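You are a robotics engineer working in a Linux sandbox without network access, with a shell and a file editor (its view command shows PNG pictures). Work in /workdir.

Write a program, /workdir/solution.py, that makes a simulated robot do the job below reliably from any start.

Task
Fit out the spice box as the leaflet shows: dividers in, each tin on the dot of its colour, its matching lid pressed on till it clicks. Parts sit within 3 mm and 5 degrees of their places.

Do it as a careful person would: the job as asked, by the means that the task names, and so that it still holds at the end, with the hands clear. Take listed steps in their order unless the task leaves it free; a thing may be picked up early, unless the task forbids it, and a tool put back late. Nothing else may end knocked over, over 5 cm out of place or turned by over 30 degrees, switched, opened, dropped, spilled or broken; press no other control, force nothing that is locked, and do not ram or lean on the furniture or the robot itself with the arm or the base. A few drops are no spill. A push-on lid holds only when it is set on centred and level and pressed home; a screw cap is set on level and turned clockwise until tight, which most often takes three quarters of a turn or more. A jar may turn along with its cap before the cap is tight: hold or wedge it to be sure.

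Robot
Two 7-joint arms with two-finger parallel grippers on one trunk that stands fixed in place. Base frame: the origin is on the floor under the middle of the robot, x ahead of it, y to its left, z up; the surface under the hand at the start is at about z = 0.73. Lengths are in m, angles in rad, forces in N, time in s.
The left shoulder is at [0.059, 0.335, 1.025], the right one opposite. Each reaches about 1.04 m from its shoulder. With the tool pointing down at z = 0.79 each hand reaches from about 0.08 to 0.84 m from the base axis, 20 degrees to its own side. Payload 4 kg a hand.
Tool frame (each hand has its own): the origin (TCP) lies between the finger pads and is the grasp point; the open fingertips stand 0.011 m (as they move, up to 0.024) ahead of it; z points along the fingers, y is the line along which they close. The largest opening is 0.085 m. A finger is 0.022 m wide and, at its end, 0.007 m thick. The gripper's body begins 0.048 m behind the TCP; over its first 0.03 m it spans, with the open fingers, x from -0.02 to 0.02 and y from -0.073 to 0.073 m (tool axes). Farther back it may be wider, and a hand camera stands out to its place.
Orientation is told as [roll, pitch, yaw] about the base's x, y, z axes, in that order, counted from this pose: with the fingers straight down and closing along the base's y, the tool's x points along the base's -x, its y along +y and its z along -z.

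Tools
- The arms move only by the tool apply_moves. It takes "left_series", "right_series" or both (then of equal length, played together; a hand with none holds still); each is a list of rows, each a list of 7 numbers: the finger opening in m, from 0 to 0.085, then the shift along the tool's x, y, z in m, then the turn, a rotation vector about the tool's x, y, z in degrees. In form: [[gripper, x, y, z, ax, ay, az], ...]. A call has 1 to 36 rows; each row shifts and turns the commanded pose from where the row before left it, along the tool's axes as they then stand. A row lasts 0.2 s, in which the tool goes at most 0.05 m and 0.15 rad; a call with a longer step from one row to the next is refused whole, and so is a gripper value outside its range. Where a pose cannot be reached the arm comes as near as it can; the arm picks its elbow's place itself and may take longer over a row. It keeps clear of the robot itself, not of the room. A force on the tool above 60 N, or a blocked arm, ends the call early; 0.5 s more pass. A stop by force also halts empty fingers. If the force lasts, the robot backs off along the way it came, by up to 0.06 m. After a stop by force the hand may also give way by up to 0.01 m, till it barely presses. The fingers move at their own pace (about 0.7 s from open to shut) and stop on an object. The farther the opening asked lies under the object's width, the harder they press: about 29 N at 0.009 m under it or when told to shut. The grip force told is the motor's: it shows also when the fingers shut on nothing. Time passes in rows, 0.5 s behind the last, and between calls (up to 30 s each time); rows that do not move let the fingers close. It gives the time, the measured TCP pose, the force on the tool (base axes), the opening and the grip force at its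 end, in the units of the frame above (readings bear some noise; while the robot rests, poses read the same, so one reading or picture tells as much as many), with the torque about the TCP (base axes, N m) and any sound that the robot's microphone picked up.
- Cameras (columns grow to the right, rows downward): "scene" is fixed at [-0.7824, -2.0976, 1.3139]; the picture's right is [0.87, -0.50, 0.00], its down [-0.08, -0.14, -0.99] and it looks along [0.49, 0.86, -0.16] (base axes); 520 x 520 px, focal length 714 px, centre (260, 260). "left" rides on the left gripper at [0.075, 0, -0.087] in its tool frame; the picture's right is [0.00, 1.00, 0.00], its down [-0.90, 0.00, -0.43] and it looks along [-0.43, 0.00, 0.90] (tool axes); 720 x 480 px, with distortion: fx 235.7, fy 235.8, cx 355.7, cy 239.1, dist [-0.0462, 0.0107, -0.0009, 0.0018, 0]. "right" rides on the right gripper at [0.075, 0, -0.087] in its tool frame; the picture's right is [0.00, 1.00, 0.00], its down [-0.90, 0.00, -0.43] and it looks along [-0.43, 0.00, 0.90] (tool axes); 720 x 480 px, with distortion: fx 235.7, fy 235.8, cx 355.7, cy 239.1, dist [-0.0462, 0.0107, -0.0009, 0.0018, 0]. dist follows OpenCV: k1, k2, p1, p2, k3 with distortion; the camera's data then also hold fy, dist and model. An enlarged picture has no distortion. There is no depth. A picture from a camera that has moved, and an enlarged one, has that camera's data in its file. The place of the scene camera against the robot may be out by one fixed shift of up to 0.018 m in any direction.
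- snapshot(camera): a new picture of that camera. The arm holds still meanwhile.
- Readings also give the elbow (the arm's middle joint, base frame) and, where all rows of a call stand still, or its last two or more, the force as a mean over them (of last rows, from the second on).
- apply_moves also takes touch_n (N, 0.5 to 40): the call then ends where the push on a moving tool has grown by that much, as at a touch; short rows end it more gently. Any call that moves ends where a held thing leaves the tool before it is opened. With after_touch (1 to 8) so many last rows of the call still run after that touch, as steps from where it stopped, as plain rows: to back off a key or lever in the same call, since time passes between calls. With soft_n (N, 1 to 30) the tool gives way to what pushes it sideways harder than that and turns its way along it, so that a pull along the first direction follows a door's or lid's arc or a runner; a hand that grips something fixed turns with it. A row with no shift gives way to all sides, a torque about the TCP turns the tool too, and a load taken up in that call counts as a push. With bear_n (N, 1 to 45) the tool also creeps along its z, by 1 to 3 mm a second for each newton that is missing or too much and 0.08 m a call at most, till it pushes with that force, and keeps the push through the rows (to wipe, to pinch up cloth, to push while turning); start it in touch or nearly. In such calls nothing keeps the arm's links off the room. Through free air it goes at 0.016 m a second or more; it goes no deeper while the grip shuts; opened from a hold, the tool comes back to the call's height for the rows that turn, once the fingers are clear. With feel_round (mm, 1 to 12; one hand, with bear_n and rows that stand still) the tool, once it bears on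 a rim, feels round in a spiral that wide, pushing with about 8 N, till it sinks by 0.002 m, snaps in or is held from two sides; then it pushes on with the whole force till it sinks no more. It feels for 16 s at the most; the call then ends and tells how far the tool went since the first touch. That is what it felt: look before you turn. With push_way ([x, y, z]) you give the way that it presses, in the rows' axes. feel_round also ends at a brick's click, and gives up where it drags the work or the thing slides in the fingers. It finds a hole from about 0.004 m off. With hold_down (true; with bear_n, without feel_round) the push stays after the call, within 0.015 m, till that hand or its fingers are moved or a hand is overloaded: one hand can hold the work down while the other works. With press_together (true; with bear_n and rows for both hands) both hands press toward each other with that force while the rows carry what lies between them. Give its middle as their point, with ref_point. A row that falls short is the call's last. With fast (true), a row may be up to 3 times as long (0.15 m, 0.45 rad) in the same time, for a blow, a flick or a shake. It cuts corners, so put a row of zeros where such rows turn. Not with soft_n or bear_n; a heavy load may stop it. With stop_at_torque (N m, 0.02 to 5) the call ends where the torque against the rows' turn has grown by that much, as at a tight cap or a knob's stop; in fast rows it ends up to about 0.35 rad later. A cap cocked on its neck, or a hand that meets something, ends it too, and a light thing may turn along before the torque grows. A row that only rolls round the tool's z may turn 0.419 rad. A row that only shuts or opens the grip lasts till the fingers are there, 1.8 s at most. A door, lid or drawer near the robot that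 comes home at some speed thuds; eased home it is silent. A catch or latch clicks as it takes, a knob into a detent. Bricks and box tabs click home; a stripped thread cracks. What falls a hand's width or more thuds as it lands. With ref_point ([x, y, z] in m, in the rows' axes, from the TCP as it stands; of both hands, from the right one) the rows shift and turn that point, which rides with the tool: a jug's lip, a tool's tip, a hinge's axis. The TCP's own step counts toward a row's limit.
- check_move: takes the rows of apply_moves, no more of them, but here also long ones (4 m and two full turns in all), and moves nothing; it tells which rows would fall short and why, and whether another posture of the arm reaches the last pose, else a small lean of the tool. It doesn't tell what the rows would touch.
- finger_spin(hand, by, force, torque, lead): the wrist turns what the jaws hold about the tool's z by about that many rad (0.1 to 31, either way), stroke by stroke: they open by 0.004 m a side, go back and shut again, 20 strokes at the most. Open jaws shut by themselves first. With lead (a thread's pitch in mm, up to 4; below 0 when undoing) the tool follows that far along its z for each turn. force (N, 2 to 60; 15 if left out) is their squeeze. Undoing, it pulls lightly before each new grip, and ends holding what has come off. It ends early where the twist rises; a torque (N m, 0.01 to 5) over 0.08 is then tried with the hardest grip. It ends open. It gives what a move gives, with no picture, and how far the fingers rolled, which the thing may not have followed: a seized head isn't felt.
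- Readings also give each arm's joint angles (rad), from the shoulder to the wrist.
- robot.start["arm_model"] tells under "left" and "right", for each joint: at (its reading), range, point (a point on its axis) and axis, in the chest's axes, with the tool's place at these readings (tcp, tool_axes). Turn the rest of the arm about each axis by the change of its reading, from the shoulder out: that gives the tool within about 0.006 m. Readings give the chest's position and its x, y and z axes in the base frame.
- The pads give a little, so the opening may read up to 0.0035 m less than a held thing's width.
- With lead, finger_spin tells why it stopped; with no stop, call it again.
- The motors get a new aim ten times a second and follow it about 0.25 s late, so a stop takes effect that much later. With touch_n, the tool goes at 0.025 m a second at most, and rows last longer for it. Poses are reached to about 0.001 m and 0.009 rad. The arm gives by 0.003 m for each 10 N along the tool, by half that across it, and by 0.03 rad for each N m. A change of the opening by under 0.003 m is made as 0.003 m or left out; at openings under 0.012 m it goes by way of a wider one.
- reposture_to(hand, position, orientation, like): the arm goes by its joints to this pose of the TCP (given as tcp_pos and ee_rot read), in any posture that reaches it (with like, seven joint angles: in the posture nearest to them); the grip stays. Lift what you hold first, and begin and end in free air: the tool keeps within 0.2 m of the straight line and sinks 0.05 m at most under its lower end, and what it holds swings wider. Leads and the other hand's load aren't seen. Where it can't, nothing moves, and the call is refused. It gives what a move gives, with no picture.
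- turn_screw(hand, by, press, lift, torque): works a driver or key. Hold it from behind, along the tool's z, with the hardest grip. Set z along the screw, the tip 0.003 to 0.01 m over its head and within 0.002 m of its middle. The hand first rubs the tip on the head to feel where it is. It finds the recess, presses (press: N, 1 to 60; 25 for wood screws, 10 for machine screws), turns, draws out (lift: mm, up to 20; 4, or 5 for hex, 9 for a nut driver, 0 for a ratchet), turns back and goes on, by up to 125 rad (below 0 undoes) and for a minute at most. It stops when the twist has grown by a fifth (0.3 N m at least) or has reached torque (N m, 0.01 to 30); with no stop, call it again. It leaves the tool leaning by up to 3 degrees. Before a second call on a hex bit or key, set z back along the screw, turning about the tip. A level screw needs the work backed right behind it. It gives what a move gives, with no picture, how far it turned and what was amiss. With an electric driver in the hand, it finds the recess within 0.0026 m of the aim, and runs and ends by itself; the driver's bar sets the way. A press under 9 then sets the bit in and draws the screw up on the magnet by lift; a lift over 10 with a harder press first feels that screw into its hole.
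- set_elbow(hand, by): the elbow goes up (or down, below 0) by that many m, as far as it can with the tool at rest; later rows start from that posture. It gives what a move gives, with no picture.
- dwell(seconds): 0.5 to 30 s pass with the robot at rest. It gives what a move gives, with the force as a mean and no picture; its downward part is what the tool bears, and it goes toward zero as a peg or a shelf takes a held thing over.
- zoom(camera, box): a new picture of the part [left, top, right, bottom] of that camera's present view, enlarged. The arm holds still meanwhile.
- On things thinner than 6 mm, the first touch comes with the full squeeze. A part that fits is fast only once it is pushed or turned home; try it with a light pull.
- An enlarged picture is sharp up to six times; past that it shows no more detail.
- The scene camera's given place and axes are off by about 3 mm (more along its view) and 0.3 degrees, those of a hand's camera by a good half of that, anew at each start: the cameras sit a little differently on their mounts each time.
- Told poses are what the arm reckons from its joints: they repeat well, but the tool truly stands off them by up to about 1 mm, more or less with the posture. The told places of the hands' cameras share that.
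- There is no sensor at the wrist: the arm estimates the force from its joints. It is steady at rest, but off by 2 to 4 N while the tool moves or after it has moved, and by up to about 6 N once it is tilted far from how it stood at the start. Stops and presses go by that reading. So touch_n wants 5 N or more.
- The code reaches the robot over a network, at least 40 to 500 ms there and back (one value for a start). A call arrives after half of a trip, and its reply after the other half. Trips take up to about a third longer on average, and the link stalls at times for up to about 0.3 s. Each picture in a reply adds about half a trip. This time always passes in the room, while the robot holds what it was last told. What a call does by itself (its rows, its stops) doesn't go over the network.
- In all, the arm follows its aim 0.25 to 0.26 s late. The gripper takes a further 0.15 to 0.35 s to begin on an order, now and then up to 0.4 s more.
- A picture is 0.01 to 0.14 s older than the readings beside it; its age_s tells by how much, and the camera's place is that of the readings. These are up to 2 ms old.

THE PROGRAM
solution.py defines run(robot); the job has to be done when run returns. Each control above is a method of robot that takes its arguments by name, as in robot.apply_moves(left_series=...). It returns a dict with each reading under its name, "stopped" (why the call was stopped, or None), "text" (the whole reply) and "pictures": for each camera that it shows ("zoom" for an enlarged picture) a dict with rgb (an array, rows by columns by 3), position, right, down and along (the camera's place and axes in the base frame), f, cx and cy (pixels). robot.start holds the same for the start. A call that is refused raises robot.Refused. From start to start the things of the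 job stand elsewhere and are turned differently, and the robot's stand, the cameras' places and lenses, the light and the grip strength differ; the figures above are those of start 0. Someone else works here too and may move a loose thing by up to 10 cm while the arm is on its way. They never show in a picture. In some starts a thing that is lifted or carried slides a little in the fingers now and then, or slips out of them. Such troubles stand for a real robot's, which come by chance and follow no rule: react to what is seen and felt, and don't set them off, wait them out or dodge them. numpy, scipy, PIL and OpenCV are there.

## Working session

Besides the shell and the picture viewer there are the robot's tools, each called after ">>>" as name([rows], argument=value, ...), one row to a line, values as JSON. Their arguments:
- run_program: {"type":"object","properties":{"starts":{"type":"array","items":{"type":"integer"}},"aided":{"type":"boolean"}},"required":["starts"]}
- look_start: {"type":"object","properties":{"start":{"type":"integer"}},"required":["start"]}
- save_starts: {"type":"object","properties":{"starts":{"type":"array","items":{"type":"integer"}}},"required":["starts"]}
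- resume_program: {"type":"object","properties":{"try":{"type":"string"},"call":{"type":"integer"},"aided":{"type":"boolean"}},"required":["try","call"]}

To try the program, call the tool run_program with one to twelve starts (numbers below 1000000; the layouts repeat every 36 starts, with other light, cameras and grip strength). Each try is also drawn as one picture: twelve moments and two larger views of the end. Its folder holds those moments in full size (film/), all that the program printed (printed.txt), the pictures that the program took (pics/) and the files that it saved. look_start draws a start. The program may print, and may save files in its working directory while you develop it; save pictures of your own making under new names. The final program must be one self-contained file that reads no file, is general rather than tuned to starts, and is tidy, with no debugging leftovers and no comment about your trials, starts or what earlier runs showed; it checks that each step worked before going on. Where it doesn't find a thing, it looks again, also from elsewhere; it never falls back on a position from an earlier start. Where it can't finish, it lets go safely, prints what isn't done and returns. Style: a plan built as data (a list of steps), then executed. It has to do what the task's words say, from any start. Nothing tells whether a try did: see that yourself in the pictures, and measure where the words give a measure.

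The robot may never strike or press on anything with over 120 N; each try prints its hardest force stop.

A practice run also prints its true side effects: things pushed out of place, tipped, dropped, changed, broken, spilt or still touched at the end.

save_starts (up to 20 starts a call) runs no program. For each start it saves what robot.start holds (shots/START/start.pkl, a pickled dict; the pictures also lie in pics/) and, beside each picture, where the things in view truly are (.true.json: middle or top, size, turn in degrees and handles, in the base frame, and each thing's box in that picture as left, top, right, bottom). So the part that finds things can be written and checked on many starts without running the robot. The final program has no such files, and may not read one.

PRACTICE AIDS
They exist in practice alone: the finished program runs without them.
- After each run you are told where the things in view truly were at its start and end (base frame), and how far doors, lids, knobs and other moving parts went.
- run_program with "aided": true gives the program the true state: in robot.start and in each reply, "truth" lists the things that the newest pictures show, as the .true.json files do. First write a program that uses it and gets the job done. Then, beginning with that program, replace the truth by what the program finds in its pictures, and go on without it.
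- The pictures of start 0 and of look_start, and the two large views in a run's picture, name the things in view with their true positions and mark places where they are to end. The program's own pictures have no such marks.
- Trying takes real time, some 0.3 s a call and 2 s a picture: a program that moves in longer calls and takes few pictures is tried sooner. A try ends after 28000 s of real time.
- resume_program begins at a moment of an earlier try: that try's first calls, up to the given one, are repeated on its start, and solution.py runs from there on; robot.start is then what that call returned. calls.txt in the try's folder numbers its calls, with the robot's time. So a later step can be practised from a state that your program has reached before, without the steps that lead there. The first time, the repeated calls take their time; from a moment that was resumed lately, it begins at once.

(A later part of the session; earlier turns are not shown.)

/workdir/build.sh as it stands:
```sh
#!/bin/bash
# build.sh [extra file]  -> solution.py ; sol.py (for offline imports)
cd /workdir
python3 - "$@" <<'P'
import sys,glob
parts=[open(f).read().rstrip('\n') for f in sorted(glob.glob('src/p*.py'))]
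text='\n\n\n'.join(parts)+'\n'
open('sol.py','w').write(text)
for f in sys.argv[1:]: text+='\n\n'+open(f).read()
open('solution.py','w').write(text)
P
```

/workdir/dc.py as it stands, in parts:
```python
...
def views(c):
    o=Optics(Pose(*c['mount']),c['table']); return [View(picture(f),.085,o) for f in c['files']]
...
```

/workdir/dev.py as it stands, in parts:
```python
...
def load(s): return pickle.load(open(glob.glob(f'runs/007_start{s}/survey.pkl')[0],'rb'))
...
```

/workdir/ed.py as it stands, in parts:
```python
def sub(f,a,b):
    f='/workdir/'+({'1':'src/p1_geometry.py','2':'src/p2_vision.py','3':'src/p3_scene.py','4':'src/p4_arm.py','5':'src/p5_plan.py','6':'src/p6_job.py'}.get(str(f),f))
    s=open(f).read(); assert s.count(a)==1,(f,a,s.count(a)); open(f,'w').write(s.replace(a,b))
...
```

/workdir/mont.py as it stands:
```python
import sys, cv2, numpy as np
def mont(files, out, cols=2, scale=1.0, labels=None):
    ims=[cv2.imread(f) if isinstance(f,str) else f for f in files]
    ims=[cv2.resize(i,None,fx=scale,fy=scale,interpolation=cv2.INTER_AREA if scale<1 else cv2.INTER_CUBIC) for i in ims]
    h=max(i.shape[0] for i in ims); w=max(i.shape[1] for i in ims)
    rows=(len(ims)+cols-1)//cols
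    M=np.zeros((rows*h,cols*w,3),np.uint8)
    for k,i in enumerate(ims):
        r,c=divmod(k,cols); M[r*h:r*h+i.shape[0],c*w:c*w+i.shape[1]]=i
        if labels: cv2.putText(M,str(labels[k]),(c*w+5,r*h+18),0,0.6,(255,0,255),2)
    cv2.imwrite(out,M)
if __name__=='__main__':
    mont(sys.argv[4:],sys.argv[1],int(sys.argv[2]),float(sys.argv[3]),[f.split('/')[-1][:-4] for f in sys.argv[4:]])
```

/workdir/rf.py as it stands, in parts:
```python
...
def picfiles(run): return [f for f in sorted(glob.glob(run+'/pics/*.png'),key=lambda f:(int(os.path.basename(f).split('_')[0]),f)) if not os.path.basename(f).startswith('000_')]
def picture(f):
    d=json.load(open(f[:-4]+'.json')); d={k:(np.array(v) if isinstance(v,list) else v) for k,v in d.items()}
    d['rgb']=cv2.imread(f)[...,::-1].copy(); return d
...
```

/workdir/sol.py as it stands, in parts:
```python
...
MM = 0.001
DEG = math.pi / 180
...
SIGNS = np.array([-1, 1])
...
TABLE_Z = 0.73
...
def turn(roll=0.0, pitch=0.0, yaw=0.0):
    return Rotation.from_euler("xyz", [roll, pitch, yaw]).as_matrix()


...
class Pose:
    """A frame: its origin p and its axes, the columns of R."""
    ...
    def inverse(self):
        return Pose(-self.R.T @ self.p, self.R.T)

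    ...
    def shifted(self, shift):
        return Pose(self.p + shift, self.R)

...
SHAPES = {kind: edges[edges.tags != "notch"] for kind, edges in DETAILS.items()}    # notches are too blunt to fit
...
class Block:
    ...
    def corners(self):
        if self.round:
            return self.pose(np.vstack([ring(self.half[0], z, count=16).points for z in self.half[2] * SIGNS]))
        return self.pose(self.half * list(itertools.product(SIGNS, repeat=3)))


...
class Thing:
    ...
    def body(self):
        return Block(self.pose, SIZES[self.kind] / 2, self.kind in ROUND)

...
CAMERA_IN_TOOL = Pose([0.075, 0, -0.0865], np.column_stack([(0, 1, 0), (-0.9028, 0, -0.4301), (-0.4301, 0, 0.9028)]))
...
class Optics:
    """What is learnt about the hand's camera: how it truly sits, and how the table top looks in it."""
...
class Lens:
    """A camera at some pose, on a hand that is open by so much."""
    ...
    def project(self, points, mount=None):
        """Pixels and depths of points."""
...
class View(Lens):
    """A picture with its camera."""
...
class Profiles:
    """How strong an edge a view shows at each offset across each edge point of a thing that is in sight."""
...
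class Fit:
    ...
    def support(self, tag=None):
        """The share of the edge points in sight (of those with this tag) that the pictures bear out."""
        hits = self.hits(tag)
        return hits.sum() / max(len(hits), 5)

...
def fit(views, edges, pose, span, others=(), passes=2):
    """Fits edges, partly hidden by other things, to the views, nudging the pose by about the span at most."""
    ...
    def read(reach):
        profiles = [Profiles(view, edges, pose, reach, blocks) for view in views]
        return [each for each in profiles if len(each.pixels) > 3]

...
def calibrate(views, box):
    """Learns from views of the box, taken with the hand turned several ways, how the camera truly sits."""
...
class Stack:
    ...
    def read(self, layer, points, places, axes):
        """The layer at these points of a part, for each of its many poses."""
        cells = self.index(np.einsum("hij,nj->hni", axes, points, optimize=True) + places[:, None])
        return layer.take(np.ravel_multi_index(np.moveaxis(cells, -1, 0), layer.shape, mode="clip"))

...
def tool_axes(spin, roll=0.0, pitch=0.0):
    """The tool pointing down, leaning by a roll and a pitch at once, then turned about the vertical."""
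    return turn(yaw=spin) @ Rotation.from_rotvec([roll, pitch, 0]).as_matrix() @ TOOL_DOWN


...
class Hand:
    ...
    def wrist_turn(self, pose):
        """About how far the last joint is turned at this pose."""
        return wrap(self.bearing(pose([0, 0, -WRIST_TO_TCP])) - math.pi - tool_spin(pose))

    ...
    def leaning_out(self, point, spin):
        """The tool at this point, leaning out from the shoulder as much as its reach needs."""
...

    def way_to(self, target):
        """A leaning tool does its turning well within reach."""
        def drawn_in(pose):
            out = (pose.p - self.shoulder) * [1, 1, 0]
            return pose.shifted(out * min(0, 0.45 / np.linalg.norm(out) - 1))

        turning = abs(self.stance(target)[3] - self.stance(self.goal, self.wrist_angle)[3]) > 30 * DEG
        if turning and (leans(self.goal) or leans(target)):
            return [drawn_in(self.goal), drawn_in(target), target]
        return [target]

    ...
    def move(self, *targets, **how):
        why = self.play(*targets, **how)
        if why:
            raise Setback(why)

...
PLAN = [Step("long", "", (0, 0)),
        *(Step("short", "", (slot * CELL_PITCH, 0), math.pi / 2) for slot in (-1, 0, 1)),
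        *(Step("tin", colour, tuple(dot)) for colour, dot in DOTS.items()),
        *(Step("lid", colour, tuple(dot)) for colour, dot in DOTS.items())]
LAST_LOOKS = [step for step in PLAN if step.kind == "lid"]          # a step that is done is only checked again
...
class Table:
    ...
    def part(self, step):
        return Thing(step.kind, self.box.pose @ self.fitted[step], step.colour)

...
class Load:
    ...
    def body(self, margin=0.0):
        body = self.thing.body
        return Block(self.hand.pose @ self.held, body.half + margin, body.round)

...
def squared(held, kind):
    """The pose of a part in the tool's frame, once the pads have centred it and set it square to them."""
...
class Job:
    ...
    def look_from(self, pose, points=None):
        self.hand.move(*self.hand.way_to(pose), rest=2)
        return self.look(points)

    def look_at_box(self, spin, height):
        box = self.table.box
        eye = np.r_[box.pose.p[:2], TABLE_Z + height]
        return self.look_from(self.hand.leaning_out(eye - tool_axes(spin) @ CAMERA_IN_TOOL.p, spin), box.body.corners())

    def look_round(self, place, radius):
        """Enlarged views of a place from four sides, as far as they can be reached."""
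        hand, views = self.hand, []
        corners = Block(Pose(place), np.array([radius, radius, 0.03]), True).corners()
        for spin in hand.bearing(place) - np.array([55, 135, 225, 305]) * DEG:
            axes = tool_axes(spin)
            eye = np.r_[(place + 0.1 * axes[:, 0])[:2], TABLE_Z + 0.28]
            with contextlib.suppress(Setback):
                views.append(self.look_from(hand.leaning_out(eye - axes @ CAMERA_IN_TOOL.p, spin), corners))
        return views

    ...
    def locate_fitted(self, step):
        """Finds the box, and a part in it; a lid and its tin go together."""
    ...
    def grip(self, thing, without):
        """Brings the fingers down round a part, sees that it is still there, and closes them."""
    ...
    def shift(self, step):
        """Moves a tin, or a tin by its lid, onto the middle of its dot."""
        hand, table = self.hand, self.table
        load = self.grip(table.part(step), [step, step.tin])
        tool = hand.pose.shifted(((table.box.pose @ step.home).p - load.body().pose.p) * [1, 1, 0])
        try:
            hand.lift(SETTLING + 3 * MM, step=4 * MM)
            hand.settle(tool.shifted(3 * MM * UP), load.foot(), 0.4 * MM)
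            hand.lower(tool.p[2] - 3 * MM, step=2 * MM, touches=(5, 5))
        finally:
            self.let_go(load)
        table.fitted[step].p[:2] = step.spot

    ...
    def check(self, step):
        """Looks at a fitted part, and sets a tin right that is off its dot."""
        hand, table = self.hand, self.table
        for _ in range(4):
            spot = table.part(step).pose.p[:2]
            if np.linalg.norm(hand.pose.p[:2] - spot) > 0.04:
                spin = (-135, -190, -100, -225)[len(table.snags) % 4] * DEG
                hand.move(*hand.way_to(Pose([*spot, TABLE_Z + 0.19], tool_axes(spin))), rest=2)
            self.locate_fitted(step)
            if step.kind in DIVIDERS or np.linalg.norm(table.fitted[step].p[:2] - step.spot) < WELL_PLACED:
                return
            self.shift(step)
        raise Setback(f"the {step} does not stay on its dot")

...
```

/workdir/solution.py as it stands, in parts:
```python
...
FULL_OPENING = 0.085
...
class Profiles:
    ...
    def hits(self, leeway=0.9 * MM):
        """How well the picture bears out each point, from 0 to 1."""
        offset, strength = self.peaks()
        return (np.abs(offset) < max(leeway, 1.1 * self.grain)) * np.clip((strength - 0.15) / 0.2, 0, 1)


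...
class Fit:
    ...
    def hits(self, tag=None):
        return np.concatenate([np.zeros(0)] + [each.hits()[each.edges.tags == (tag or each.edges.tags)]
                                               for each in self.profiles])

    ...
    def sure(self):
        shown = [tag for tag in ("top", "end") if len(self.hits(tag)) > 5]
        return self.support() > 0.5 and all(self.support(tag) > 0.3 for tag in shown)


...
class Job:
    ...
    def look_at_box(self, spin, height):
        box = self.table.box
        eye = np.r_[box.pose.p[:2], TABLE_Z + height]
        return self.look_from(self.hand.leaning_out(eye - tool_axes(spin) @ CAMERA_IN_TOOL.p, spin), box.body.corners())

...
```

```bash
cd /workdir; cat rf.py | head -30; cat runs/041_start68/pics/$(ls runs/041_start68/pics | grep zoom.json | sort -n | tail -1); echo; ls runs/041_start68/pics | grep png | sort -n | head -30 | tr '\n' ' '; echo; ls runs/041_start68/pics | grep png | sort -n | tail -32 | tr '\n' ' '; grep -n "BOX_RIM\|BOX_SPAN" src/p3_scene.py | head; grep -n "def refined" -A16 src/p3_scene.py; nproc
python3 - <<'E'
import re,glob,numpy as np
DOTS={"blue":(1.5,.5),"green":(.5,.5),"yellow":(-.5,.5),"red":(-1.5,.5),"purple":(1.5,-.5),"white":(.5,-.5),"black":(-.5,-.5),"orange":(-1.5,-.5)}
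E={}
for f in sorted(glob.glob('e0*.txt')):
  for line in open(f):
    tag,rest=line.split(':',1)
    T=[(n.strip(),np.array([float(x),float(y)]),float(a)) for n,x,y,z,a in re.findall(r'([a-z ]+?) middle \[(\S+), (\S+), (\S+)\], turned (\S+)',rest)]
    _,p,a=T[0]; c,s=np.cos(np.radians(a)),np.sin(np.radians(a)); R=np.array([[c,-s],[s,c]])
    for n,q,b in T[1:]:
        k=n.split()[0]
        if k in DOTS: E[tag,k]=(q-p)*1000-R@(np.array(DOTS[k])*58)
e=np.array(list(E.values())); print(len(e),'mean',e.mean(0),'sd',e.std(0))
for k in DOTS: print(k,np.mean([v for (t,c),v in E.items() if c==k],0).round(2))
E
```

```text
# replay helper: python3 rf.py RUNDIR out.png pic[:k] ...
import sys,glob,json,pickle,os
os.environ['OMP_NUM_THREADS']='1'
import numpy as np,cv2
from sol import *
from mont import mont
np.set_printoptions(precision=2,suppress=True,linewidth=200)
def picfiles(run): return [f for f in sorted(glob.glob(run+'/pics/*.png'),key=lambda f:(int(os.path.basename(f).split('_')[0]),f)) if not os.path.basename(f).startswith('000_')]
def picture(f):
    d=json.load(open(f[:-4]+'.json')); d={k:(np.array(v) if isinstance(v,list) else v) for k,v in d.items()}
    d['rgb']=cv2.imread(f)[...,::-1].copy(); return d
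def fits(run): return pickle.load(open(run+'/fits.pkl','rb'))
def view_of(run,F):
    o=Optics(Pose(*F['mount']),F['table']); v=View(picture(picfiles(run)[F['pic']]),F['opening'],o)
    if F['load']: v.load=Block(Pose(*F['load'][:2]),F['load'][2],F['load'][3])
    return v
def others_of(F): return [Thing(k,Pose(p,R),c) for k,p,R,c in F['others']]
def draw(im,v,edges,pose,col,blocks=()):
    pr=Profiles(v,edges,pose,MM,blocks)
    for u in pr.pixels: cv2.circle(im,(int(u[0]*16),int(u[1]*16)),24,col,-1,cv2.LINE_AA,4)
if __name__=='__main__':
    run=sys.argv[1]; FF=fits(run); ims=[]
    for a in sys.argv[3:]:
        n,*k=map(int,a.split(':')); F=[f for f in FF if f['pic']==n][k[0] if k else -1]
        v=view_of(run,F); im=v.data['rgb'][...,::-1].copy(); bl=[b for t in others_of(F) for b in t.blocks()]
        draw(im,v,SHAPES[F['kind']],Pose(*F['pose']),(255,0,255),bl); draw(im,v,SHAPES[F['kind']],Pose(*F['out']),(0,255,0),bl); ims.append(im)
    mont(ims,sys.argv[2],2 if len(ims)<5 else 3,1.0 if len(ims)<5 else 0.8,sys.argv[3:])
{"position": [0.5662, 0.5228, 1.0042], "right": [0.7049, -0.7093, 0.0072], "down": [-0.6423, -0.6341, 0.4306], "along": [-0.3008, -0.3081, -0.9025], "f": 1031.5, "cx": 370.8, "cy": 336.7, "age_s": 0.114}
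000_left.png 000_right.png 000_scene.png 001_left.png 002_right.png 010_left.png 012_left.png 015_left.png 017_left.png 020_left.png 022_left.png 024_left.png 027_left.png 029_left.png 031_left.png 034_left.png 036_left.png 038_left.png 041_left.png 043_left.png 046_zoom.png 048_zoom.png 051_zoom.png 053_zoom.png 058_zoom.png 061_zoom.png 064_zoom.png 070_zoom.png 072_zoom.png 088_zoom.png 
813_zoom.png 817_zoom.png 819_zoom.png 824_zoom.png 825_zoom.png 827_zoom.png 845_zoom.png 846_zoom.png 848_zoom.png 849_zoom.png 851_zoom.png 852_zoom.png 854_zoom.png 855_zoom.png 857_zoom.png 858_zoom.png 860_zoom.png 861_zoom.png 864_zoom.png 867_zoom.png 875_zoom.png 876_zoom.png 878_zoom.png 879_zoom.png 881_zoom.png 882_zoom.png 884_zoom.png 885_zoom.png 888_zoom.png 892_zoom.png 902_zoom.png 903_zoom.png 3:BOX_RIM = SHAPES["box"][SHAPES["box"].tags != "dot"]
4:BOX_SPAN = np.array([8 * MM, 8 * MM, 9 * MM, 0, 0, 2 * DEG])    # with height left free: the camera's is not yet known
122:    fits = [fit([view], BOX_RIM, box.pose, BOX_SPAN, passes=3) for view in views]
106:def refined(views, kind, pose, others=()):
107-    """The fit, in the nearest views, of a thing that rests on something level at about this pose."""
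108-    shift = 6 * MM if kind not in ROUND else 4 * MM
109-    across, yaw = 1.5 * shift if kind in DIVIDERS else shift, 0 if kind in ROUND else shift / SIZES[kind][0]
110-    return fit(best_views(views, pose.p), DETAILS[kind], pose, level_span(pose, shift, across, yaw), others)
111-
112-
113-def dot_misfit(views, box):
114-    """How far the tints on the floor of the box lie from the leaflet's."""
115-    spot = ring(DOT_RADIUS / 2, BOX_FLOOR, count=8).points
116-    return np.mean([misfit(views, box.pose(spot + [*dot, 0]), PAINTS[colour], [box]) for colour, dot in DOTS.items()])
117-
118-
119-def calibrate(views, box):
120-    """Learns from views of the box, taken with the hand turned several ways, how the camera truly sits."""
121-    span, mount_span = level_span(box.pose, 5 * MM, 5 * MM, 2 * DEG), np.repeat([0.5 * MM, 0.02 * DEG], 3)
122-    fits = [fit([view], BOX_RIM, box.pose, BOX_SPAN, passes=3) for view in views]
2
183 mean [0.46762814 0.04359852] sd [0.74272833 0.75688333]
blue [ 0.46 -0.36]
green [0.55 0.13]
yellow [0.52 0.3 ]
red [0.37 0.04]
purple [ 0.19 -0.03]
white [ 0.24 -0.03]
black [0.49 0.07]
orange [0.84 0.18]
```

```bash
cd /workdir; cat > last.py <<'E'
# offline replay of the last looks: single-view estimates against a joint many-view estimate and the rounded truth
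import sys,re,glob,pickle
from rf import *
TRUE={}
for f in sorted(glob.glob('e0*.txt')):
  for line in open(f):
    tag,rest=line.split(':',1)
    TRUE[f'runs/{f[1:4]}_start{tag}']=[(n.strip(),np.array([float(x),float(y),float(z)]),float(a)) for n,x,y,z,a in re.findall(r'([a-z ]+?) middle \[(\S+), (\S+), (\S+)\], turned (\S+)',rest)]
def setup(run):
    T=TRUE[run]; _,p,a=T[0]; box=Thing('box',Pose(p,turn(yaw=a*DEG)))
    Z=[f for f in picfiles(run) if 'zoom' in f]; o=Optics()
    assert calibrate([View(picture(f),0.085,o) for f in Z[:4]],box)
    return box,o,Z
def truth(run):
    T=TRUE[run]; _,p,a=T[0]; B=Pose(p,turn(yaw=a*DEG))
    return {n.split()[0]:(q-B([*DOTS[n.split()[0]],0]))[:2]*1000 for n,q,b in T[1:] if n.split()[0] in DOTS}
def last_pairs(run):
    calls=[l.split() for l in open(run+'/calls.txt')]; names=[c[3] for c in calls]
    zi=[i for i,n in enumerate(names) if n=='zoom']
    return [(k,k+1) for k in range(len(zi)-1) if zi[k+1]==zi[k]+1 and names[zi[k]-1]!='zoom']
def parts(box): return {s:Thing(s.kind,box.pose@s.home,s.colour) for s in PLAN}
if __name__=='__main__':
  for run in sys.argv[1:]:
    box,o,Z=setup(run); tr=truth(run); print(run,'mount',o.mount.p*1000,Rotation.from_matrix(o.mount.R).as_rotvec(degrees=True),'box',box.pose.p*1000,box.pose.yaw/DEG)
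    P=parts(box); B0=box.pose
    for a,b in last_pairs(run)[-11:]:
        va,vb=View(picture(Z[a]),0.05,o),View(picture(Z[b]),0.05,o)
        s=min(LAST_LOOKS,key=lambda s:np.linalg.norm(P[s].pose.p[:2]-vb.tool.p[:2]))
        fb=fit([va],SHAPES['box'],B0,(8*MM,8*MM,0,0,0,8*MM/.248),[box,*P.values()],passes=3)
        fl=fit([vb],SHAPES['lid'],P[s].pose,(5*MM,5*MM,0,0,0,0),[box]+[t for k,t in P.items() if k!=s],passes=3)
        home=(fb.pose@s.home).p
        print(f'  {os.path.basename(Z[a])} {s.colour:7} box d@cell',(home-(B0@s.home).p)[:2]*1000,f'dyaw {(fb.pose.yaw-B0.yaw)/DEG:5.2f} sup {fb.support():.2f} lid-B0',(fl.pose.p-(B0@s.home).p)[:2]*1000,f'sup {fl.support():.2f} est',(fl.pose.p-home)[:2]*1000,'true',tr.get(s.colour))
E
python3 last.py runs/041_start68 runs/039_start39 runs/041_start65
```

```text
runs/041_start68 mount [-0.12 -0.73  0.8 ] [-0.07  0.11  0.06] box [541.82 383.02 754.  ] -90.2203626542648
  845_zoom.png orange  box d@cell [-0.36  0.01] dyaw -0.08 sup 0.95 lid-B0 [-0.43 -1.38] sup 0.99 est [-0.07 -1.39] true [3. 1.]
  848_zoom.png blue    box d@cell [0.08 0.28] dyaw -0.06 sup 0.87 lid-B0 [-0.39  0.65] sup 0.96 est [-0.48  0.36] true [-1.  0.]
  851_zoom.png green   box d@cell [ 0.26 -0.07] dyaw  0.04 sup 0.86 lid-B0 [1.17 0.88] sup 0.95 est [0.91 0.95] true [1. 1.]
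  854_zoom.png yellow  box d@cell [0.15 0.31] dyaw -0.03 sup 0.81 lid-B0 [0.82 1.05] sup 0.97 est [0.67 0.74] true [1. 1.]
  857_zoom.png red     box d@cell [0.11 0.2 ] dyaw  0.11 sup 0.80 lid-B0 [0.46 0.46] sup 0.91 est [0.35 0.26] true [ 1. -0.]
  860_zoom.png purple  box d@cell [0.34 0.65] dyaw -0.08 sup 0.96 lid-B0 [ 1.63 -0.22] sup 0.94 est [ 1.29 -0.87] true [0. 1.]
  875_zoom.png purple  box d@cell [0.19 0.3 ] dyaw -0.03 sup 0.97 lid-B0 [0.55 0.28] sup 0.94 est [ 0.36 -0.02] true [0. 1.]
  878_zoom.png white   box d@cell [ 0.26 -0.14] dyaw  0.00 sup 0.93 lid-B0 [1.39 0.6 ] sup 0.97 est [1.14 0.73] true [1. 1.]
  881_zoom.png black   box d@cell [0.26 0.03] dyaw  0.09 sup 0.87 lid-B0 [0.69 0.93] sup 1.00 est [0.42 0.89] true [0. 1.]
  884_zoom.png orange  box d@cell [0.19 0.1 ] dyaw  0.09 sup 0.95 lid-B0 [ 0.57 -1.42] sup 0.96 est [ 0.38 -1.52] true [3. 1.]
  902_zoom.png orange  box d@cell [ 0.04 -0.03] dyaw -0.03 sup 0.98 lid-B0 [1.37 0.07] sup 0.98 est [1.33 0.1 ] true [3. 1.]
runs/039_start39 mount [0.1  1.02 0.7 ] [-0.04  0.03  0.02] box [454.95 350.77 754.  ] -91.25249072462287
  750_zoom.png black   box d@cell [0.22 0.27] dyaw  0.01 sup 0.96 lid-B0 [0.22 1.25] sup 1.00 est [0.   0.99] true [0.49 1.5 ]
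  766_zoom.png orange  box d@cell [-0.36 -0.6 ] dyaw  0.02 sup 0.79 lid-B0 [-0.43  4.09] sup 0.78 est [-0.07  4.7 ] true [1.48 0.51]
  791_zoom.png orange  box d@cell [-0.12 -0.31] dyaw  0.05 sup 0.94 lid-B0 [ 0.49 -0.48] sup 1.00 est [ 0.61 -0.17] true [1.48 0.51]
  794_zoom.png blue    box d@cell [0.07 0.16] dyaw  0.03 sup 0.96 lid-B0 [ 0.32 -0.2 ] sup 0.99 est [ 0.25 -0.36] true [ 1.52 -0.51]
  797_zoom.png green   box d@cell [-0.21  0.33] dyaw  0.02 sup 0.97 lid-B0 [0.68 0.92] sup 0.95 est [0.89 0.6 ] true [1.51 0.5 ]
  800_zoom.png yellow  box d@cell [0.1  0.11] dyaw  0.03 sup 0.96 lid-B0 [0.28 0.23] sup 0.98 est [0.18 0.12] true [1.5  0.51]
  803_zoom.png red     box d@cell [-0.17  0.04] dyaw  0.03 sup 0.95 lid-B0 [ 0.57 -0.28] sup 0.98 est [ 0.73 -0.32] true [ 2.49 -0.48]
  806_zoom.png purple  box d@cell [0.3  0.14] dyaw  0.07 sup 0.97 lid-B0 [ 0.65 -0.47] sup 0.96 est [ 0.35 -0.61] true [ 0.51 -0.52]
  809_zoom.png white   box d@cell [0.1  0.14] dyaw  0.05 sup 0.94 lid-B0 [ 0.11 -0.03] sup 1.00 est [ 0.01 -0.17] true [0.5  0.49]
  812_zoom.png black   box d@cell [-0.1  -0.21] dyaw  0.04 sup 0.96 lid-B0 [0.01 1.06] sup 1.00 est [0.11 1.27] true [0.49 1.5 ]
  815_zoom.png orange  box d@cell [-0.21 -0.03] dyaw  0.03 sup 0.95 lid-B0 [0.45 0.21] sup 1.00 est [0.65 0.24] true [1.48 0.51]
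runs/041_start65 mount [ 0.93  3.38 -0.35] [-0.01  0.03  0.01] box [556.01 284.56 754.  ] -92.7044820271075
  798_zoom.png orange  box d@cell [-0.18  0.07] dyaw -0.01 sup 0.95 lid-B0 [0.42 0.45] sup 0.99 est [0.61 0.37] true [1.95 1.04]
  801_zoom.png blue    box d@cell [0.13 0.62] dyaw -0.02 sup 0.93 lid-B0 [0.54 0.86] sup 0.99 est [0.4  0.24] true [0.05 0.96]
  804_zoom.png green   box d@cell [0.02 0.55] dyaw  0.00 sup 0.92 lid-B0 [ 0.09 -0.11] sup 0.98 est [ 0.07 -0.66] true [ 1.03 -0.01]
  807_zoom.png yellow  box d@cell [-0.32  0.53] dyaw  0.04 sup 0.94 lid-B0 [ 0.56 -0.37] sup 0.98 est [ 0.89 -0.9 ] true [2.01 0.03]
  810_zoom.png red     box d@cell [-0.88  0.18] dyaw  0.05 sup 0.91 lid-B0 [-0.65  0.55] sup 1.00 est [0.22 0.36] true [1.98 1.07]
  813_zoom.png purple  box d@cell [0.25 0.45] dyaw -0.01 sup 0.97 lid-B0 [ 1.22 -1.11] sup 1.00 est [ 0.97 -1.55] true [0.02 0.93]
  830_zoom.png purple  box d@cell [0.32 0.24] dyaw  0.01 sup 0.97 lid-B0 [-0.36  0.19] sup 1.00 est [-0.68 -0.06] true [0.02 0.93]
  833_zoom.png white   box d@cell [0.01 0.22] dyaw -0.01 sup 0.98 lid-B0 [ 1.57 -0.6 ] sup 1.00 est [ 1.57 -0.82] true [0.99 1.97]
  848_zoom.png white   box d@cell [0.07 0.35] dyaw -0.00 sup 0.97 lid-B0 [0.4  0.79] sup 1.00 est [0.33 0.44] true [0.99 1.97]
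  851_zoom.png black   box d@cell [-0.19  0.04] dyaw -0.01 sup 0.97 lid-B0 [ 0.79 -0.19] sup 1.00 est [ 0.98 -0.23] true [1.97 0.01]
  854_zoom.png orange  box d@cell [-0.69  0.18] dyaw -0.05 sup 0.99 lid-B0 [0.17 0.45] sup 1.00 est [0.86 0.27] true [1.95 1.04]
```

```bash
cd /workdir; cp solution.py final_v1.py; cat > x10.py <<'E'
def run(robot):
    job=Job(robot); job.table.box=Thing('box',Pose([0.5418,0.383,0.754],turn(yaw=-90.22*DEG)))
    job.hand.grip=FULL_OPENING
    for height in (0.22,0.28):
        for spin in (-45,-90,-135,-180,-225,-270,-300)[::1 if height<.25 else -1]:
            try: job.look_at_box(spin*DEG,height)
            except Setback as e: print(spin,e)
E
./build.sh x10.py
```

```text
(no output)
```

>>> resume_program(try="041_start68", call=850, aided=false)

```text
start 68: the program ran to its end; ended at 1086 s after 30 calls; force stops 0; side effects: none; picture: runs/042_start68/film.png
truly, at the start (base frame, m): spice box middle [0.541, 0.383, 0.754], turned -90.0 degrees; long divider middle [0.671, 0.361, 0.754], turned -88.0 degrees; short divider middle [0.645, 0.682, 0.746], turned -92.0 degrees; short divider middle [0.713, 0.288, 0.754], turned -88.0 degrees; short divider middle [0.751, 0.363, 0.754], turned -88.0 degrees; red tin middle [0.359, 0.644, 0.759], turned 128.0 degrees; yellow tin middle [0.574, 0.741, 0.759], turned -66.0 degrees; green tin middle [0.606, 0.553, 0.759], turned -145.0 degrees; blue tin middle [0.66, 0.804, 0.759], turned -75.0 degrees; orange tin middle [0.413, 0.343, 0.759], turned -112.0 degrees; black tin middle [0.426, 0.582, 0.759], turned 90.0 degrees; white tin middle [0.497, 0.645, 0.759], turned -86.0 degrees; purple tin middle [0.396, 0.719, 0.759], turned -115.0 degrees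; red lid middle [0.523, -0.031, 0.737], turned 118.0 degrees; yellow lid middle [0.714, 0.162, 0.737], turned 94.0 degrees; green lid middle [0.557, 0.146, 0.737], turned 33.0 degrees
truly, at the end (base frame, m): spice box middle [0.541, 0.383, 0.754], turned -90.0 degrees; long divider middle [0.541, 0.383, 0.762], turned 90.0 degrees; short divider middle [0.541, 0.441, 0.762], turned 180.0 degrees; short divider middle [0.541, 0.382, 0.762], turned 0.0 degrees; short divider middle [0.541, 0.325, 0.762], turned 180.0 degrees; red tin middle [0.571, 0.47, 0.775], turned 127.0 degrees; yellow tin middle [0.571, 0.413, 0.775], turned -66.0 degrees; green tin middle [0.571, 0.355, 0.775], turned -130.0 degrees; blue tin middle [0.569, 0.296, 0.775], turned -120.0 degrees; orange tin middle [0.515, 0.471, 0.775], turned -67.0 degrees; black tin middle [0.512, 0.413, 0.775], turned 104.0 degrees; white tin middle [0.513, 0.355, 0.775], turned -71.0 degrees; purple tin middle [0.512, 0.297, 0.775], turned -145.0 degrees; red lid middle [0.571, 0.47, 0.801], turned 117.0 degrees; yellow lid middle [0.571, 0.413, 0.801], turned 154.0 degrees; green lid middle [0.571, 0.355, 0.801], turned 93.0 degrees
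```

```bash
cd /workdir; ./build.sh; cmp solution.py final_v1.py && echo restored; cat > mv.py <<'E'
from last import *
box,o,Z=setup('runs/041_start68'); P=parts(box); B0=box.pose; tr=truth('runs/041_start68')
F=[f for f in picfiles('runs/042_start68') if 'zoom' in f][-14:]; R={}
for f in F:
    v=View(picture(f),0.085,o)
    fb=fit([v],SHAPES['box'],B0,(4*MM,4*MM,0,0,0,4*MM/.248),[box,*P.values()],passes=3)
    for s in LAST_LOOKS:
        fl=fit([v],SHAPES['lid'],P[s].pose,(4*MM,4*MM,0,0,0,0),[box]+[t for k,t in P.items() if k!=s],passes=3)
        if fl.sure() and fb.sure() and len(fl.hits())>60: R.setdefault(s.colour,[]).append((fl.pose.p-(fb.pose@s.home).p)[:2]*1000)
    print(os.path.basename(f),fb.pose.p[:2]*1000,f'{fb.pose.yaw/DEG:.2f}',R['orange'][-1] if 'orange' in R else '')
for k,e in R.items(): e=np.array(e); print(k,len(e),'mean',e.mean(0),'|%.2f|'%np.linalg.norm(e.mean(0)),'sd',e.std(0),'rounded truth',tr[k],'diff',tr[k]-e.mean(0))
E
python3 mv.py
```

```text
restored
910_zoom.png [541.93 383.32] -90.13 
912_zoom.png [541.98 383.24] -90.29 
914_zoom.png [542.1  383.24] -90.29 [1.23 1.29]
916_zoom.png [541.77 382.95] -90.24 [1.94 2.45]
918_zoom.png [541.81 382.86] -90.16 [2.05 2.34]
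920_zoom.png [541.86 383.  ] -90.24 [1.94 2.39]
922_zoom.png [541.64 382.79] -90.29 [1.89 2.35]
924_zoom.png [541.94 382.75] -90.26 [1.8  2.09]
926_zoom.png [542.   382.66] -90.25 [1.74 2.1 ]
928_zoom.png [541.87 382.77] -90.17 [1.78 2.06]
930_zoom.png [541.67 382.89] -90.24 [1.96 1.95]
932_zoom.png [542.03 383.36] -90.28 [1.79 1.35]
934_zoom.png [542.12 383.22] -90.26 [1.66 0.95]
936_zoom.png [541.97 383.12] -90.18 [2.28 1.56]
blue 12 mean [-0.51  0.54] |0.75| sd [0.19 0.25] rounded truth [-1.  0.] diff [-0.49 -0.54]
green 13 mean [1.03 0.89] |1.37| sd [0.09 0.23] rounded truth [1. 1.] diff [-0.03  0.11]
yellow 13 mean [0.87 0.99] |1.32| sd [0.12 0.15] rounded truth [1. 1.] diff [0.13 0.01]
red 12 mean [0.4  0.81] |0.90| sd [0.18 0.25] rounded truth [ 1. -0.] diff [ 0.6  -0.81]
purple 12 mean [0.32 0.61] |0.69| sd [0.12 0.21] rounded truth [0. 1.] diff [-0.32  0.39]
white 13 mean [1.02 0.75] |1.27| sd [0.08 0.25] rounded truth [1. 1.] diff [-0.02  0.25]
black 13 mean [0.19 0.79] |0.82| sd [0.09 0.27] rounded truth [0. 1.] diff [-0.19  0.21]
orange 12 mean [1.84 1.91] |2.65| sd [0.24 0.48] rounded truth [3. 1.] diff [ 1.16 -0.91]
```

```bash
cd /workdir; cat > ov.py <<'E'
from last import *
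box,o,Z=setup('runs/041_start68'); P=parts(box); s=LAST_LOOKS[-1]; ims=[]
for f in ['runs/041_start68/pics/903_zoom.png','runs/042_start68/pics/918_zoom.png']:
    v=View(picture(f),0.05,o); oth=[box]+[t for k,t in P.items() if k!=s]
    fl=fit([v],SHAPES['lid'],P[s].pose,(5*MM,5*MM,0,0,0,0),oth,passes=3)
    f3=fit([v],SHAPES['lid'],fl.pose,(2*MM,2*MM,3*MM,3*DEG,3*DEG,0),oth,passes=3)
    print((fl.pose.p-P[s].pose.p)*1000,{t:round(fl.support(t),2) for t in('top','seam','foot')},(f3.pose.p-P[s].pose.p)*1000,Rotation.from_matrix(f3.pose.R@P[s].pose.R.T).as_rotvec(degrees=True))
    im=v.data['rgb'][...,::-1].copy(); c=v.project(P[s].pose.p[None])[0][0]; r=int(0.036*v.data['f']/np.linalg.norm(v.eye-P[s].pose.p)); k=900/(2*r)
    im=cv2.warpAffine(im,np.array([[k,0,450-k*c[0]],[0,k,450-k*c[1]]]),(900,900),flags=cv2.INTER_CUBIC)
    for pose,col in((fl.pose,(0,255,0)),(P[s].pose.shifted(np.array([1.9,2,0])*MM),(255,0,255))):
        for u in Profiles(v,SHAPES['lid'],pose,MM).pixels: cv2.circle(im,tuple(np.rint((u-c)*k+450).astype(int).tolist()),2,col,-1)
    ims.append(im)
cv2.imwrite('m.png',np.hstack(ims))
E
python3 ov.py
```

```text
[1.37 0.07 0.  ] {'top': np.float64(1.0), 'seam': np.float64(1.0), 'foot': np.float64(0.89)} [2.28 1.11 3.1 ] [ 1.94 -2.23 -0.01]
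[2.   1.92 0.  ] {'top': np.float64(0.93), 'seam': np.float64(0.71), 'foot': np.float64(0.78)} [2.03 0.65 2.02] [ 0.31 -0.11 -0.  ]
```

View /workdir/m.png

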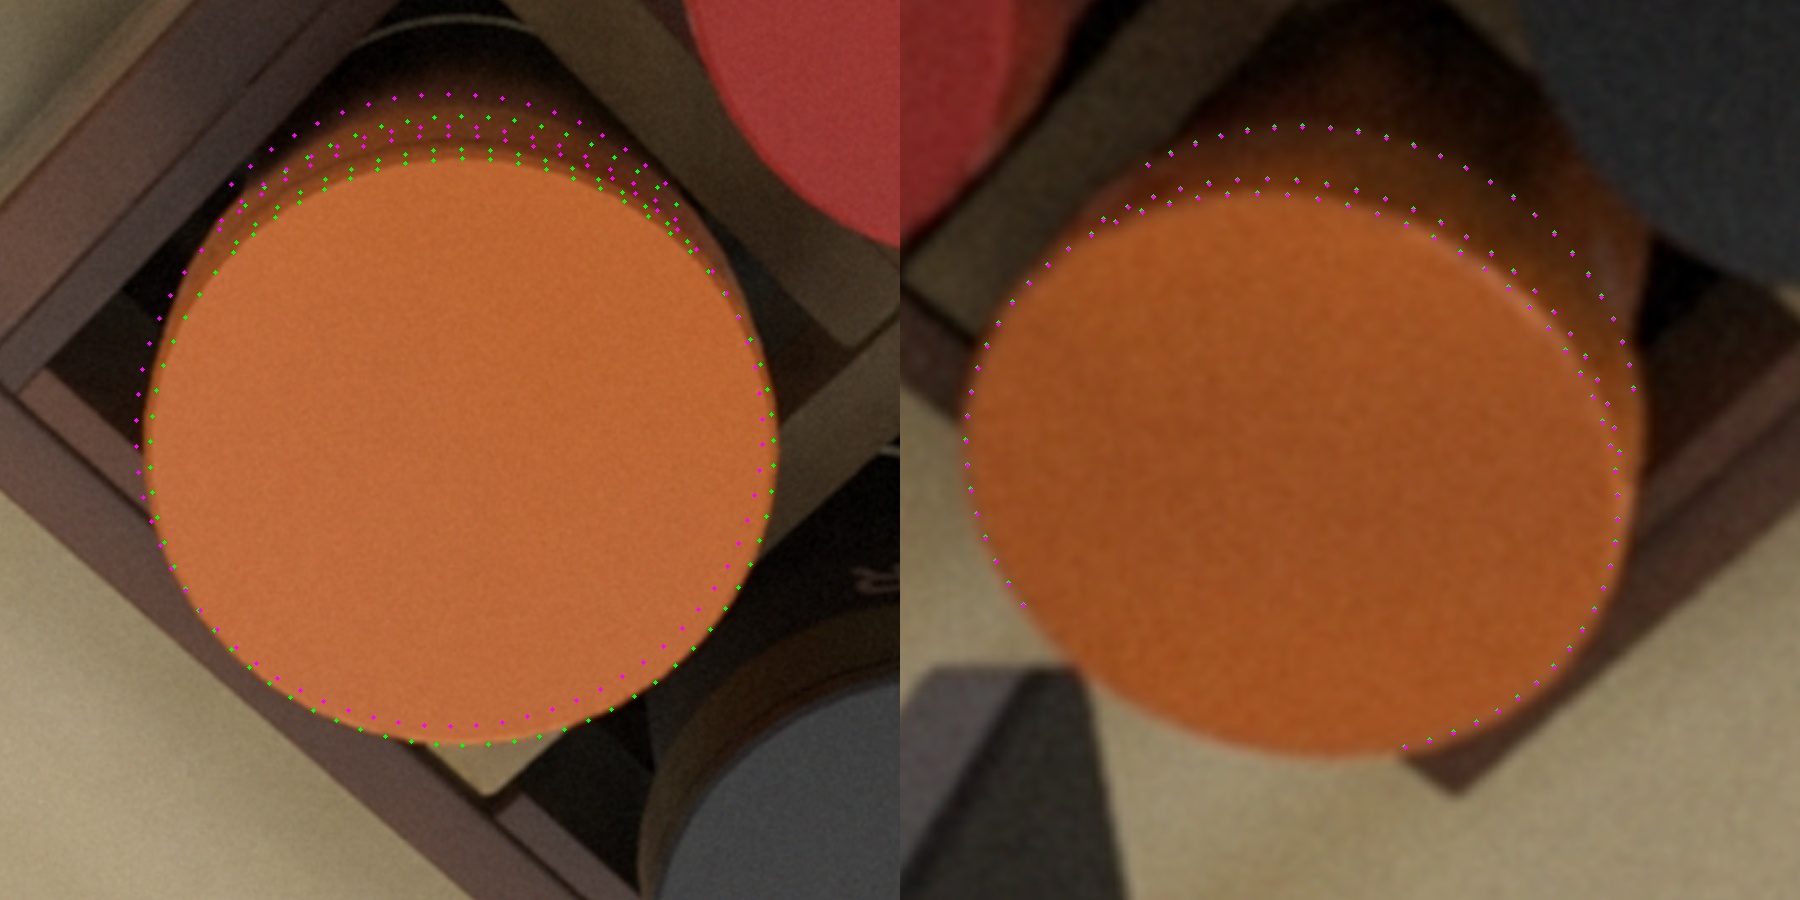

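```bash
cd /workdir; cat > mv2.py <<'E'
from last import *
box,o,Z=setup('runs/041_start68'); P=parts(box); tr=truth('runs/041_start68')
V=[View(picture(f),0.085,o) for f in picfiles('runs/042_start68') if 'zoom' in f][-14:]
B=fit(V,SHAPES['box'],box.pose,(2*MM,2*MM,2*MM,0,0,.5*DEG),[box,*P.values()]).pose; print('box',B.p*1000,B.yaw/DEG)
for s in LAST_LOOKS:
    oth=[box]+[t for k,t in P.items() if k!=s]; h=B@s.home
    f=fit(V,SHAPES['lid'][SHAPES['lid'].tags=='top'],h,(3*MM,3*MM,3*MM,0,0,0),oth,passes=3)
    f=fit(V,SHAPES['lid'][SHAPES['lid'].tags=='top'],f.pose,(MM,MM,MM,1.5*DEG,1.5*DEG,0),oth)
    print(s.colour,(f.pose.p-h.p)*1000,f'tilt {f.pose.tilt/DEG:.1f} sup {f.support():.2f}',tr[s.colour])
E
python3 mv2.py
cat > x10.py <<'E'
def run(robot):
    job=Job(robot); job.table.box=Thing('box',Pose([0.5418,0.383,0.754],turn(yaw=-90.22*DEG)))
    job.hand.grip=FULL_OPENING
    for c in ('orange','purple'):
        p=job.table.box.pose([*DOTS[c],0.054])
        job.hand.move(*job.hand.way_to(Pose([p[0]-0.04,p[1],0.90],tool_axes(-180*DEG))),rest=2)
        lens=Lens(job.hand.camera,job.hand.pose@CAMERA_IN_TOOL,0.085,Optics()); u=lens.project(p[None])[0][0]
        d=robot.zoom(camera='left',box=[int(u[0]-30),int(u[1]-20),int(u[0]+30),int(u[1]+20)])
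        T=d['truth']; T=T if isinstance(T,list) else sum(T.values(),[])
        for t in T:
            if c in t['name']: print(t)
E
./build.sh x10.py
```

```text
box [541.89 383.   753.55] -90.21862252519851
blue [-0.74  1.21  1.68] tilt 1.6 sup 1.00 [-1.  0.]
green [0.68 1.19 1.75] tilt 1.6 sup 0.97 [1. 1.]
yellow [0.4  0.64 2.08] tilt 2.0 sup 0.99 [1. 1.]
red [0.08 0.02 1.8 ] tilt 0.4 sup 0.98 [ 1. -0.]
purple [0.52 1.1  1.22] tilt 1.5 sup 0.99 [0. 1.]
white [1.29 1.12 1.9 ] tilt 1.5 sup 1.00 [1. 1.]
black [0.39 0.75 0.87] tilt 2.7 sup 0.97 [0. 1.]
orange [2.15 0.38 2.92] tilt 0.4 sup 0.97 [3. 1.]
```

>>> resume_program(try="041_start68", call=850, aided=true)

```text
start 68: the program ran to its end; ended at 1052 s after 6 calls; force stops 0; side effects: none; picture: runs/043_start68/film.png
truly, at the start (base frame, m): spice box middle [0.541, 0.383, 0.754], turned -90.0 degrees; long divider middle [0.671, 0.361, 0.754], turned -88.0 degrees; short divider middle [0.645, 0.682, 0.746], turned -92.0 degrees; short divider middle [0.713, 0.288, 0.754], turned -88.0 degrees; short divider middle [0.751, 0.363, 0.754], turned -88.0 degrees; red tin middle [0.359, 0.644, 0.759], turned 128.0 degrees; yellow tin middle [0.574, 0.741, 0.759], turned -66.0 degrees; green tin middle [0.606, 0.553, 0.759], turned -145.0 degrees; blue tin middle [0.66, 0.804, 0.759], turned -75.0 degrees; orange tin middle [0.413, 0.343, 0.759], turned -112.0 degrees; black tin middle [0.426, 0.582, 0.759], turned 90.0 degrees; white tin middle [0.497, 0.645, 0.759], turned -86.0 degrees; purple tin middle [0.396, 0.719, 0.759], turned -115.0 degrees; red lid middle [0.523, -0.031, 0.737], turned 118.0 degrees; yellow lid middle [0.714, 0.162, 0.737], turned 94.0 degrees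; green lid middle [0.557, 0.146, 0.737], turned 33.0 degrees
truly, at the end (base frame, m): spice box middle [0.541, 0.383, 0.754], turned -90.0 degrees; long divider middle [0.541, 0.383, 0.762], turned 90.0 degrees; short divider middle [0.541, 0.441, 0.762], turned 180.0 degrees; short divider middle [0.541, 0.382, 0.762], turned 0.0 degrees; short divider middle [0.541, 0.325, 0.762], turned 180.0 degrees; red tin middle [0.571, 0.47, 0.775], turned 127.0 degrees; yellow tin middle [0.571, 0.413, 0.775], turned -66.0 degrees; green tin middle [0.571, 0.355, 0.775], turned -130.0 degrees; blue tin middle [0.569, 0.296, 0.775], turned -120.0 degrees; orange tin middle [0.515, 0.471, 0.775], turned -67.0 degrees; black tin middle [0.512, 0.413, 0.775], turned 104.0 degrees; white tin middle [0.513, 0.355, 0.775], turned -71.0 degrees; purple tin middle [0.512, 0.297, 0.775], turned -145.0 degrees; red lid middle [0.571, 0.47, 0.801], turned 117.0 degrees; yellow lid middle [0.571, 0.413, 0.801], turned 154.0 degrees; green lid middle [0.571, 0.355, 0.801], turned 93.0 degrees
{'name': 'orange tin', 'centre': [0.515, 0.471, 0.775], 'size': [0.042, 0.042, 0.058], 'yaw': -67.0, 'tilt': 0, 'foot_top_z': [0.746, 0.804]}
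{'name': 'purple tin', 'centre': [0.512, 0.297, 0.775], 'size': [0.042, 0.042, 0.058], 'yaw': -145.0, 'tilt': 0, 'foot_top_z': [0.746, 0.804]}
```

```bash
cd /workdir; ./build.sh; cmp solution.py final_v1.py && echo restored; cat t35.py
```

```text
restored
import re,glob,sys,numpy as np
for run in sys.argv[1:]:
    L=open(run+'/log.txt').read().split('] == ')
    out=[]
    for b in L:
        if 'press tip' not in b or 'lid' not in b.split('\n')[0]: continue
        s=''
        for l in b.split('\n'):
            if 'heard: snap' in l: s+=' *'
            elif 'press tip' in l:
                v=[float(x) for x in re.findall(r'-?\d+\.\d*',l.split('tip')[1])]; s+=f' {v[2]-800:.1f}/{v[5]:.0f}'
            elif 'lower to 8' in l: s+=' L'+l.split('left=')[1].split()[0]
            elif 'grip 56' in l: s+=' o'
        print(run[5:],b.split('\n')[0][:3],s)
```

```bash
cd /workdir; cp -r src src_v6; cat ed.py; python3 - <<'E'
from ed import *
import re
def rep(f,a,b):
    s=open(f).read(); assert s.count(a)==1,(f,a,s.count(a)); open(f,'w').write(s.replace(a,b))
rep('src/p4_arm.py','''    def way_to(self, target):
''','''    def camera_over(self, point, height, spin):
        """The tool with its camera this high over the table at a point."""
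        return self.leaning_out(np.r_[point[:2], TABLE_Z + height] - tool_axes(spin) @ CAMERA_IN_TOOL.p, spin)

    def way_to(self, target):
''')
f='src/p6_job.py'
rep(f,'''        eye = np.r_[box.pose.p[:2], TABLE_Z + height]
        return self.look_from(self.hand.leaning_out(eye - tool_axes(spin) @ CAMERA_IN_TOOL.p, spin), box.body.corners())
''','''        return self.look_from(self.hand.camera_over(box.pose.p, height, spin), box.body.corners())

    def move_over(self, thing):
        """Puts the camera right over a part in the box, where its height can't pass for a shift, and square to the box."""
        hand, yaw = self.hand, self.table.box.pose.yaw + (0, 20, -20)[len(self.table.snags) % 3] * DEG
        poses = [hand.camera_over(thing.pose.p, 0.27, yaw + side * math.pi / 2) for side in SIGNS]
        hand.move(*hand.way_to(min(poses, key=lambda pose: abs(hand.wrist_turn(pose)))), rest=2)
''')
rep(f,'''            axes = tool_axes(spin)
            eye = np.r_[(place + 0.1 * axes[:, 0])[:2], TABLE_Z + 0.28]
            with contextlib.suppress(Setback):
                views.append(self.look_from(hand.leaning_out(eye - axes @ CAMERA_IN_TOOL.p, spin), corners))
''','''            with contextlib.suppress(Setback):
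                views.append(self.look_from(hand.camera_over(place + 0.1 * tool_axes(spin)[:, 0], 0.28, spin), corners))
''')
rep(f,'''            spot = table.part(step).pose.p[:2]
            if np.linalg.norm(hand.pose.p[:2] - spot) > 0.04:
                spin = (-135, -190, -100, -225)[len(table.snags) % 4] * DEG
                hand.move(*hand.way_to(Pose([*spot, TABLE_Z + 0.19], tool_axes(spin))), rest=2)
''','''            part = table.part(step)
            if step.kind == "lid" or np.linalg.norm((hand.pose.p - part.pose.p)[:2]) > 0.04:
                self.move_over(part)
''')
rep(f,'''        load = self.grip(table.part(step), [step, step.tin])
''','''        load = self.grip(table.part(step), [step, step.tin])
        load.held = squared(hand.pose.inverse() @ table.part(step).pose, step.kind)
''')
E
cat > x10.py <<'E'
np.set_printoptions(precision=2,suppress=True)
def run(robot):
    job=Job(robot); t=job.table; t.box=Thing('box',Pose([0.54182,0.38302,0.754],turn(yaw=-90.22*DEG)))
    job.hand.optics.mount=Pose(np.array([-0.12,-0.73,0.8])*MM,Rotation.from_rotvec([-0.07,0.11,0.06],degrees=True).as_matrix())
    job.hand.grip=FULL_OPENING/2; job.lost=False; job.calibrated=True
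    t.fitted={s:s.home for s in PLAN}
    for k in range(3):
        t.snags=[Pose()]*k
        for s in LAST_LOOKS+(PLAN[:4] if k==0 else []):
            job.move_over(t.part(s)); job.locate_fitted(s)
            print(k,s,(t.box.pose.R@(t.fitted[s].p-s.home.p))[:2]*1000,'box',t.box.pose.p[:2]*1000,round(t.box.pose.yaw/DEG,2))
E
./build.sh x10.py; awk 'length>120' sol.py
```

```text
def sub(f,a,b):
    f='/workdir/'+({'1':'src/p1_geometry.py','2':'src/p2_vision.py','3':'src/p3_scene.py','4':'src/p4_arm.py','5':'src/p5_plan.py','6':'src/p6_job.py'}.get(str(f),f))
    s=open(f).read(); assert s.count(a)==1,(f,a,s.count(a)); open(f,'w').write(s.replace(a,b))
def between(f,a,z,b):
    f='/workdir/'+({'1':'src/p1_geometry.py','2':'src/p2_vision.py','3':'src/p3_scene.py','4':'src/p4_arm.py','5':'src/p5_plan.py','6':'src/p6_job.py'}.get(str(f),f))
    s=open(f).read(); assert s.count(a)==1,(f,a,s.count(a)); i=s.index(a); j=s.index(z,i) if z else len(s); open(f,'w').write(s[:i]+b+s[j:])
        """Puts the camera right over a part in the box, where its height can't pass for a shift, and square to the box."""
```

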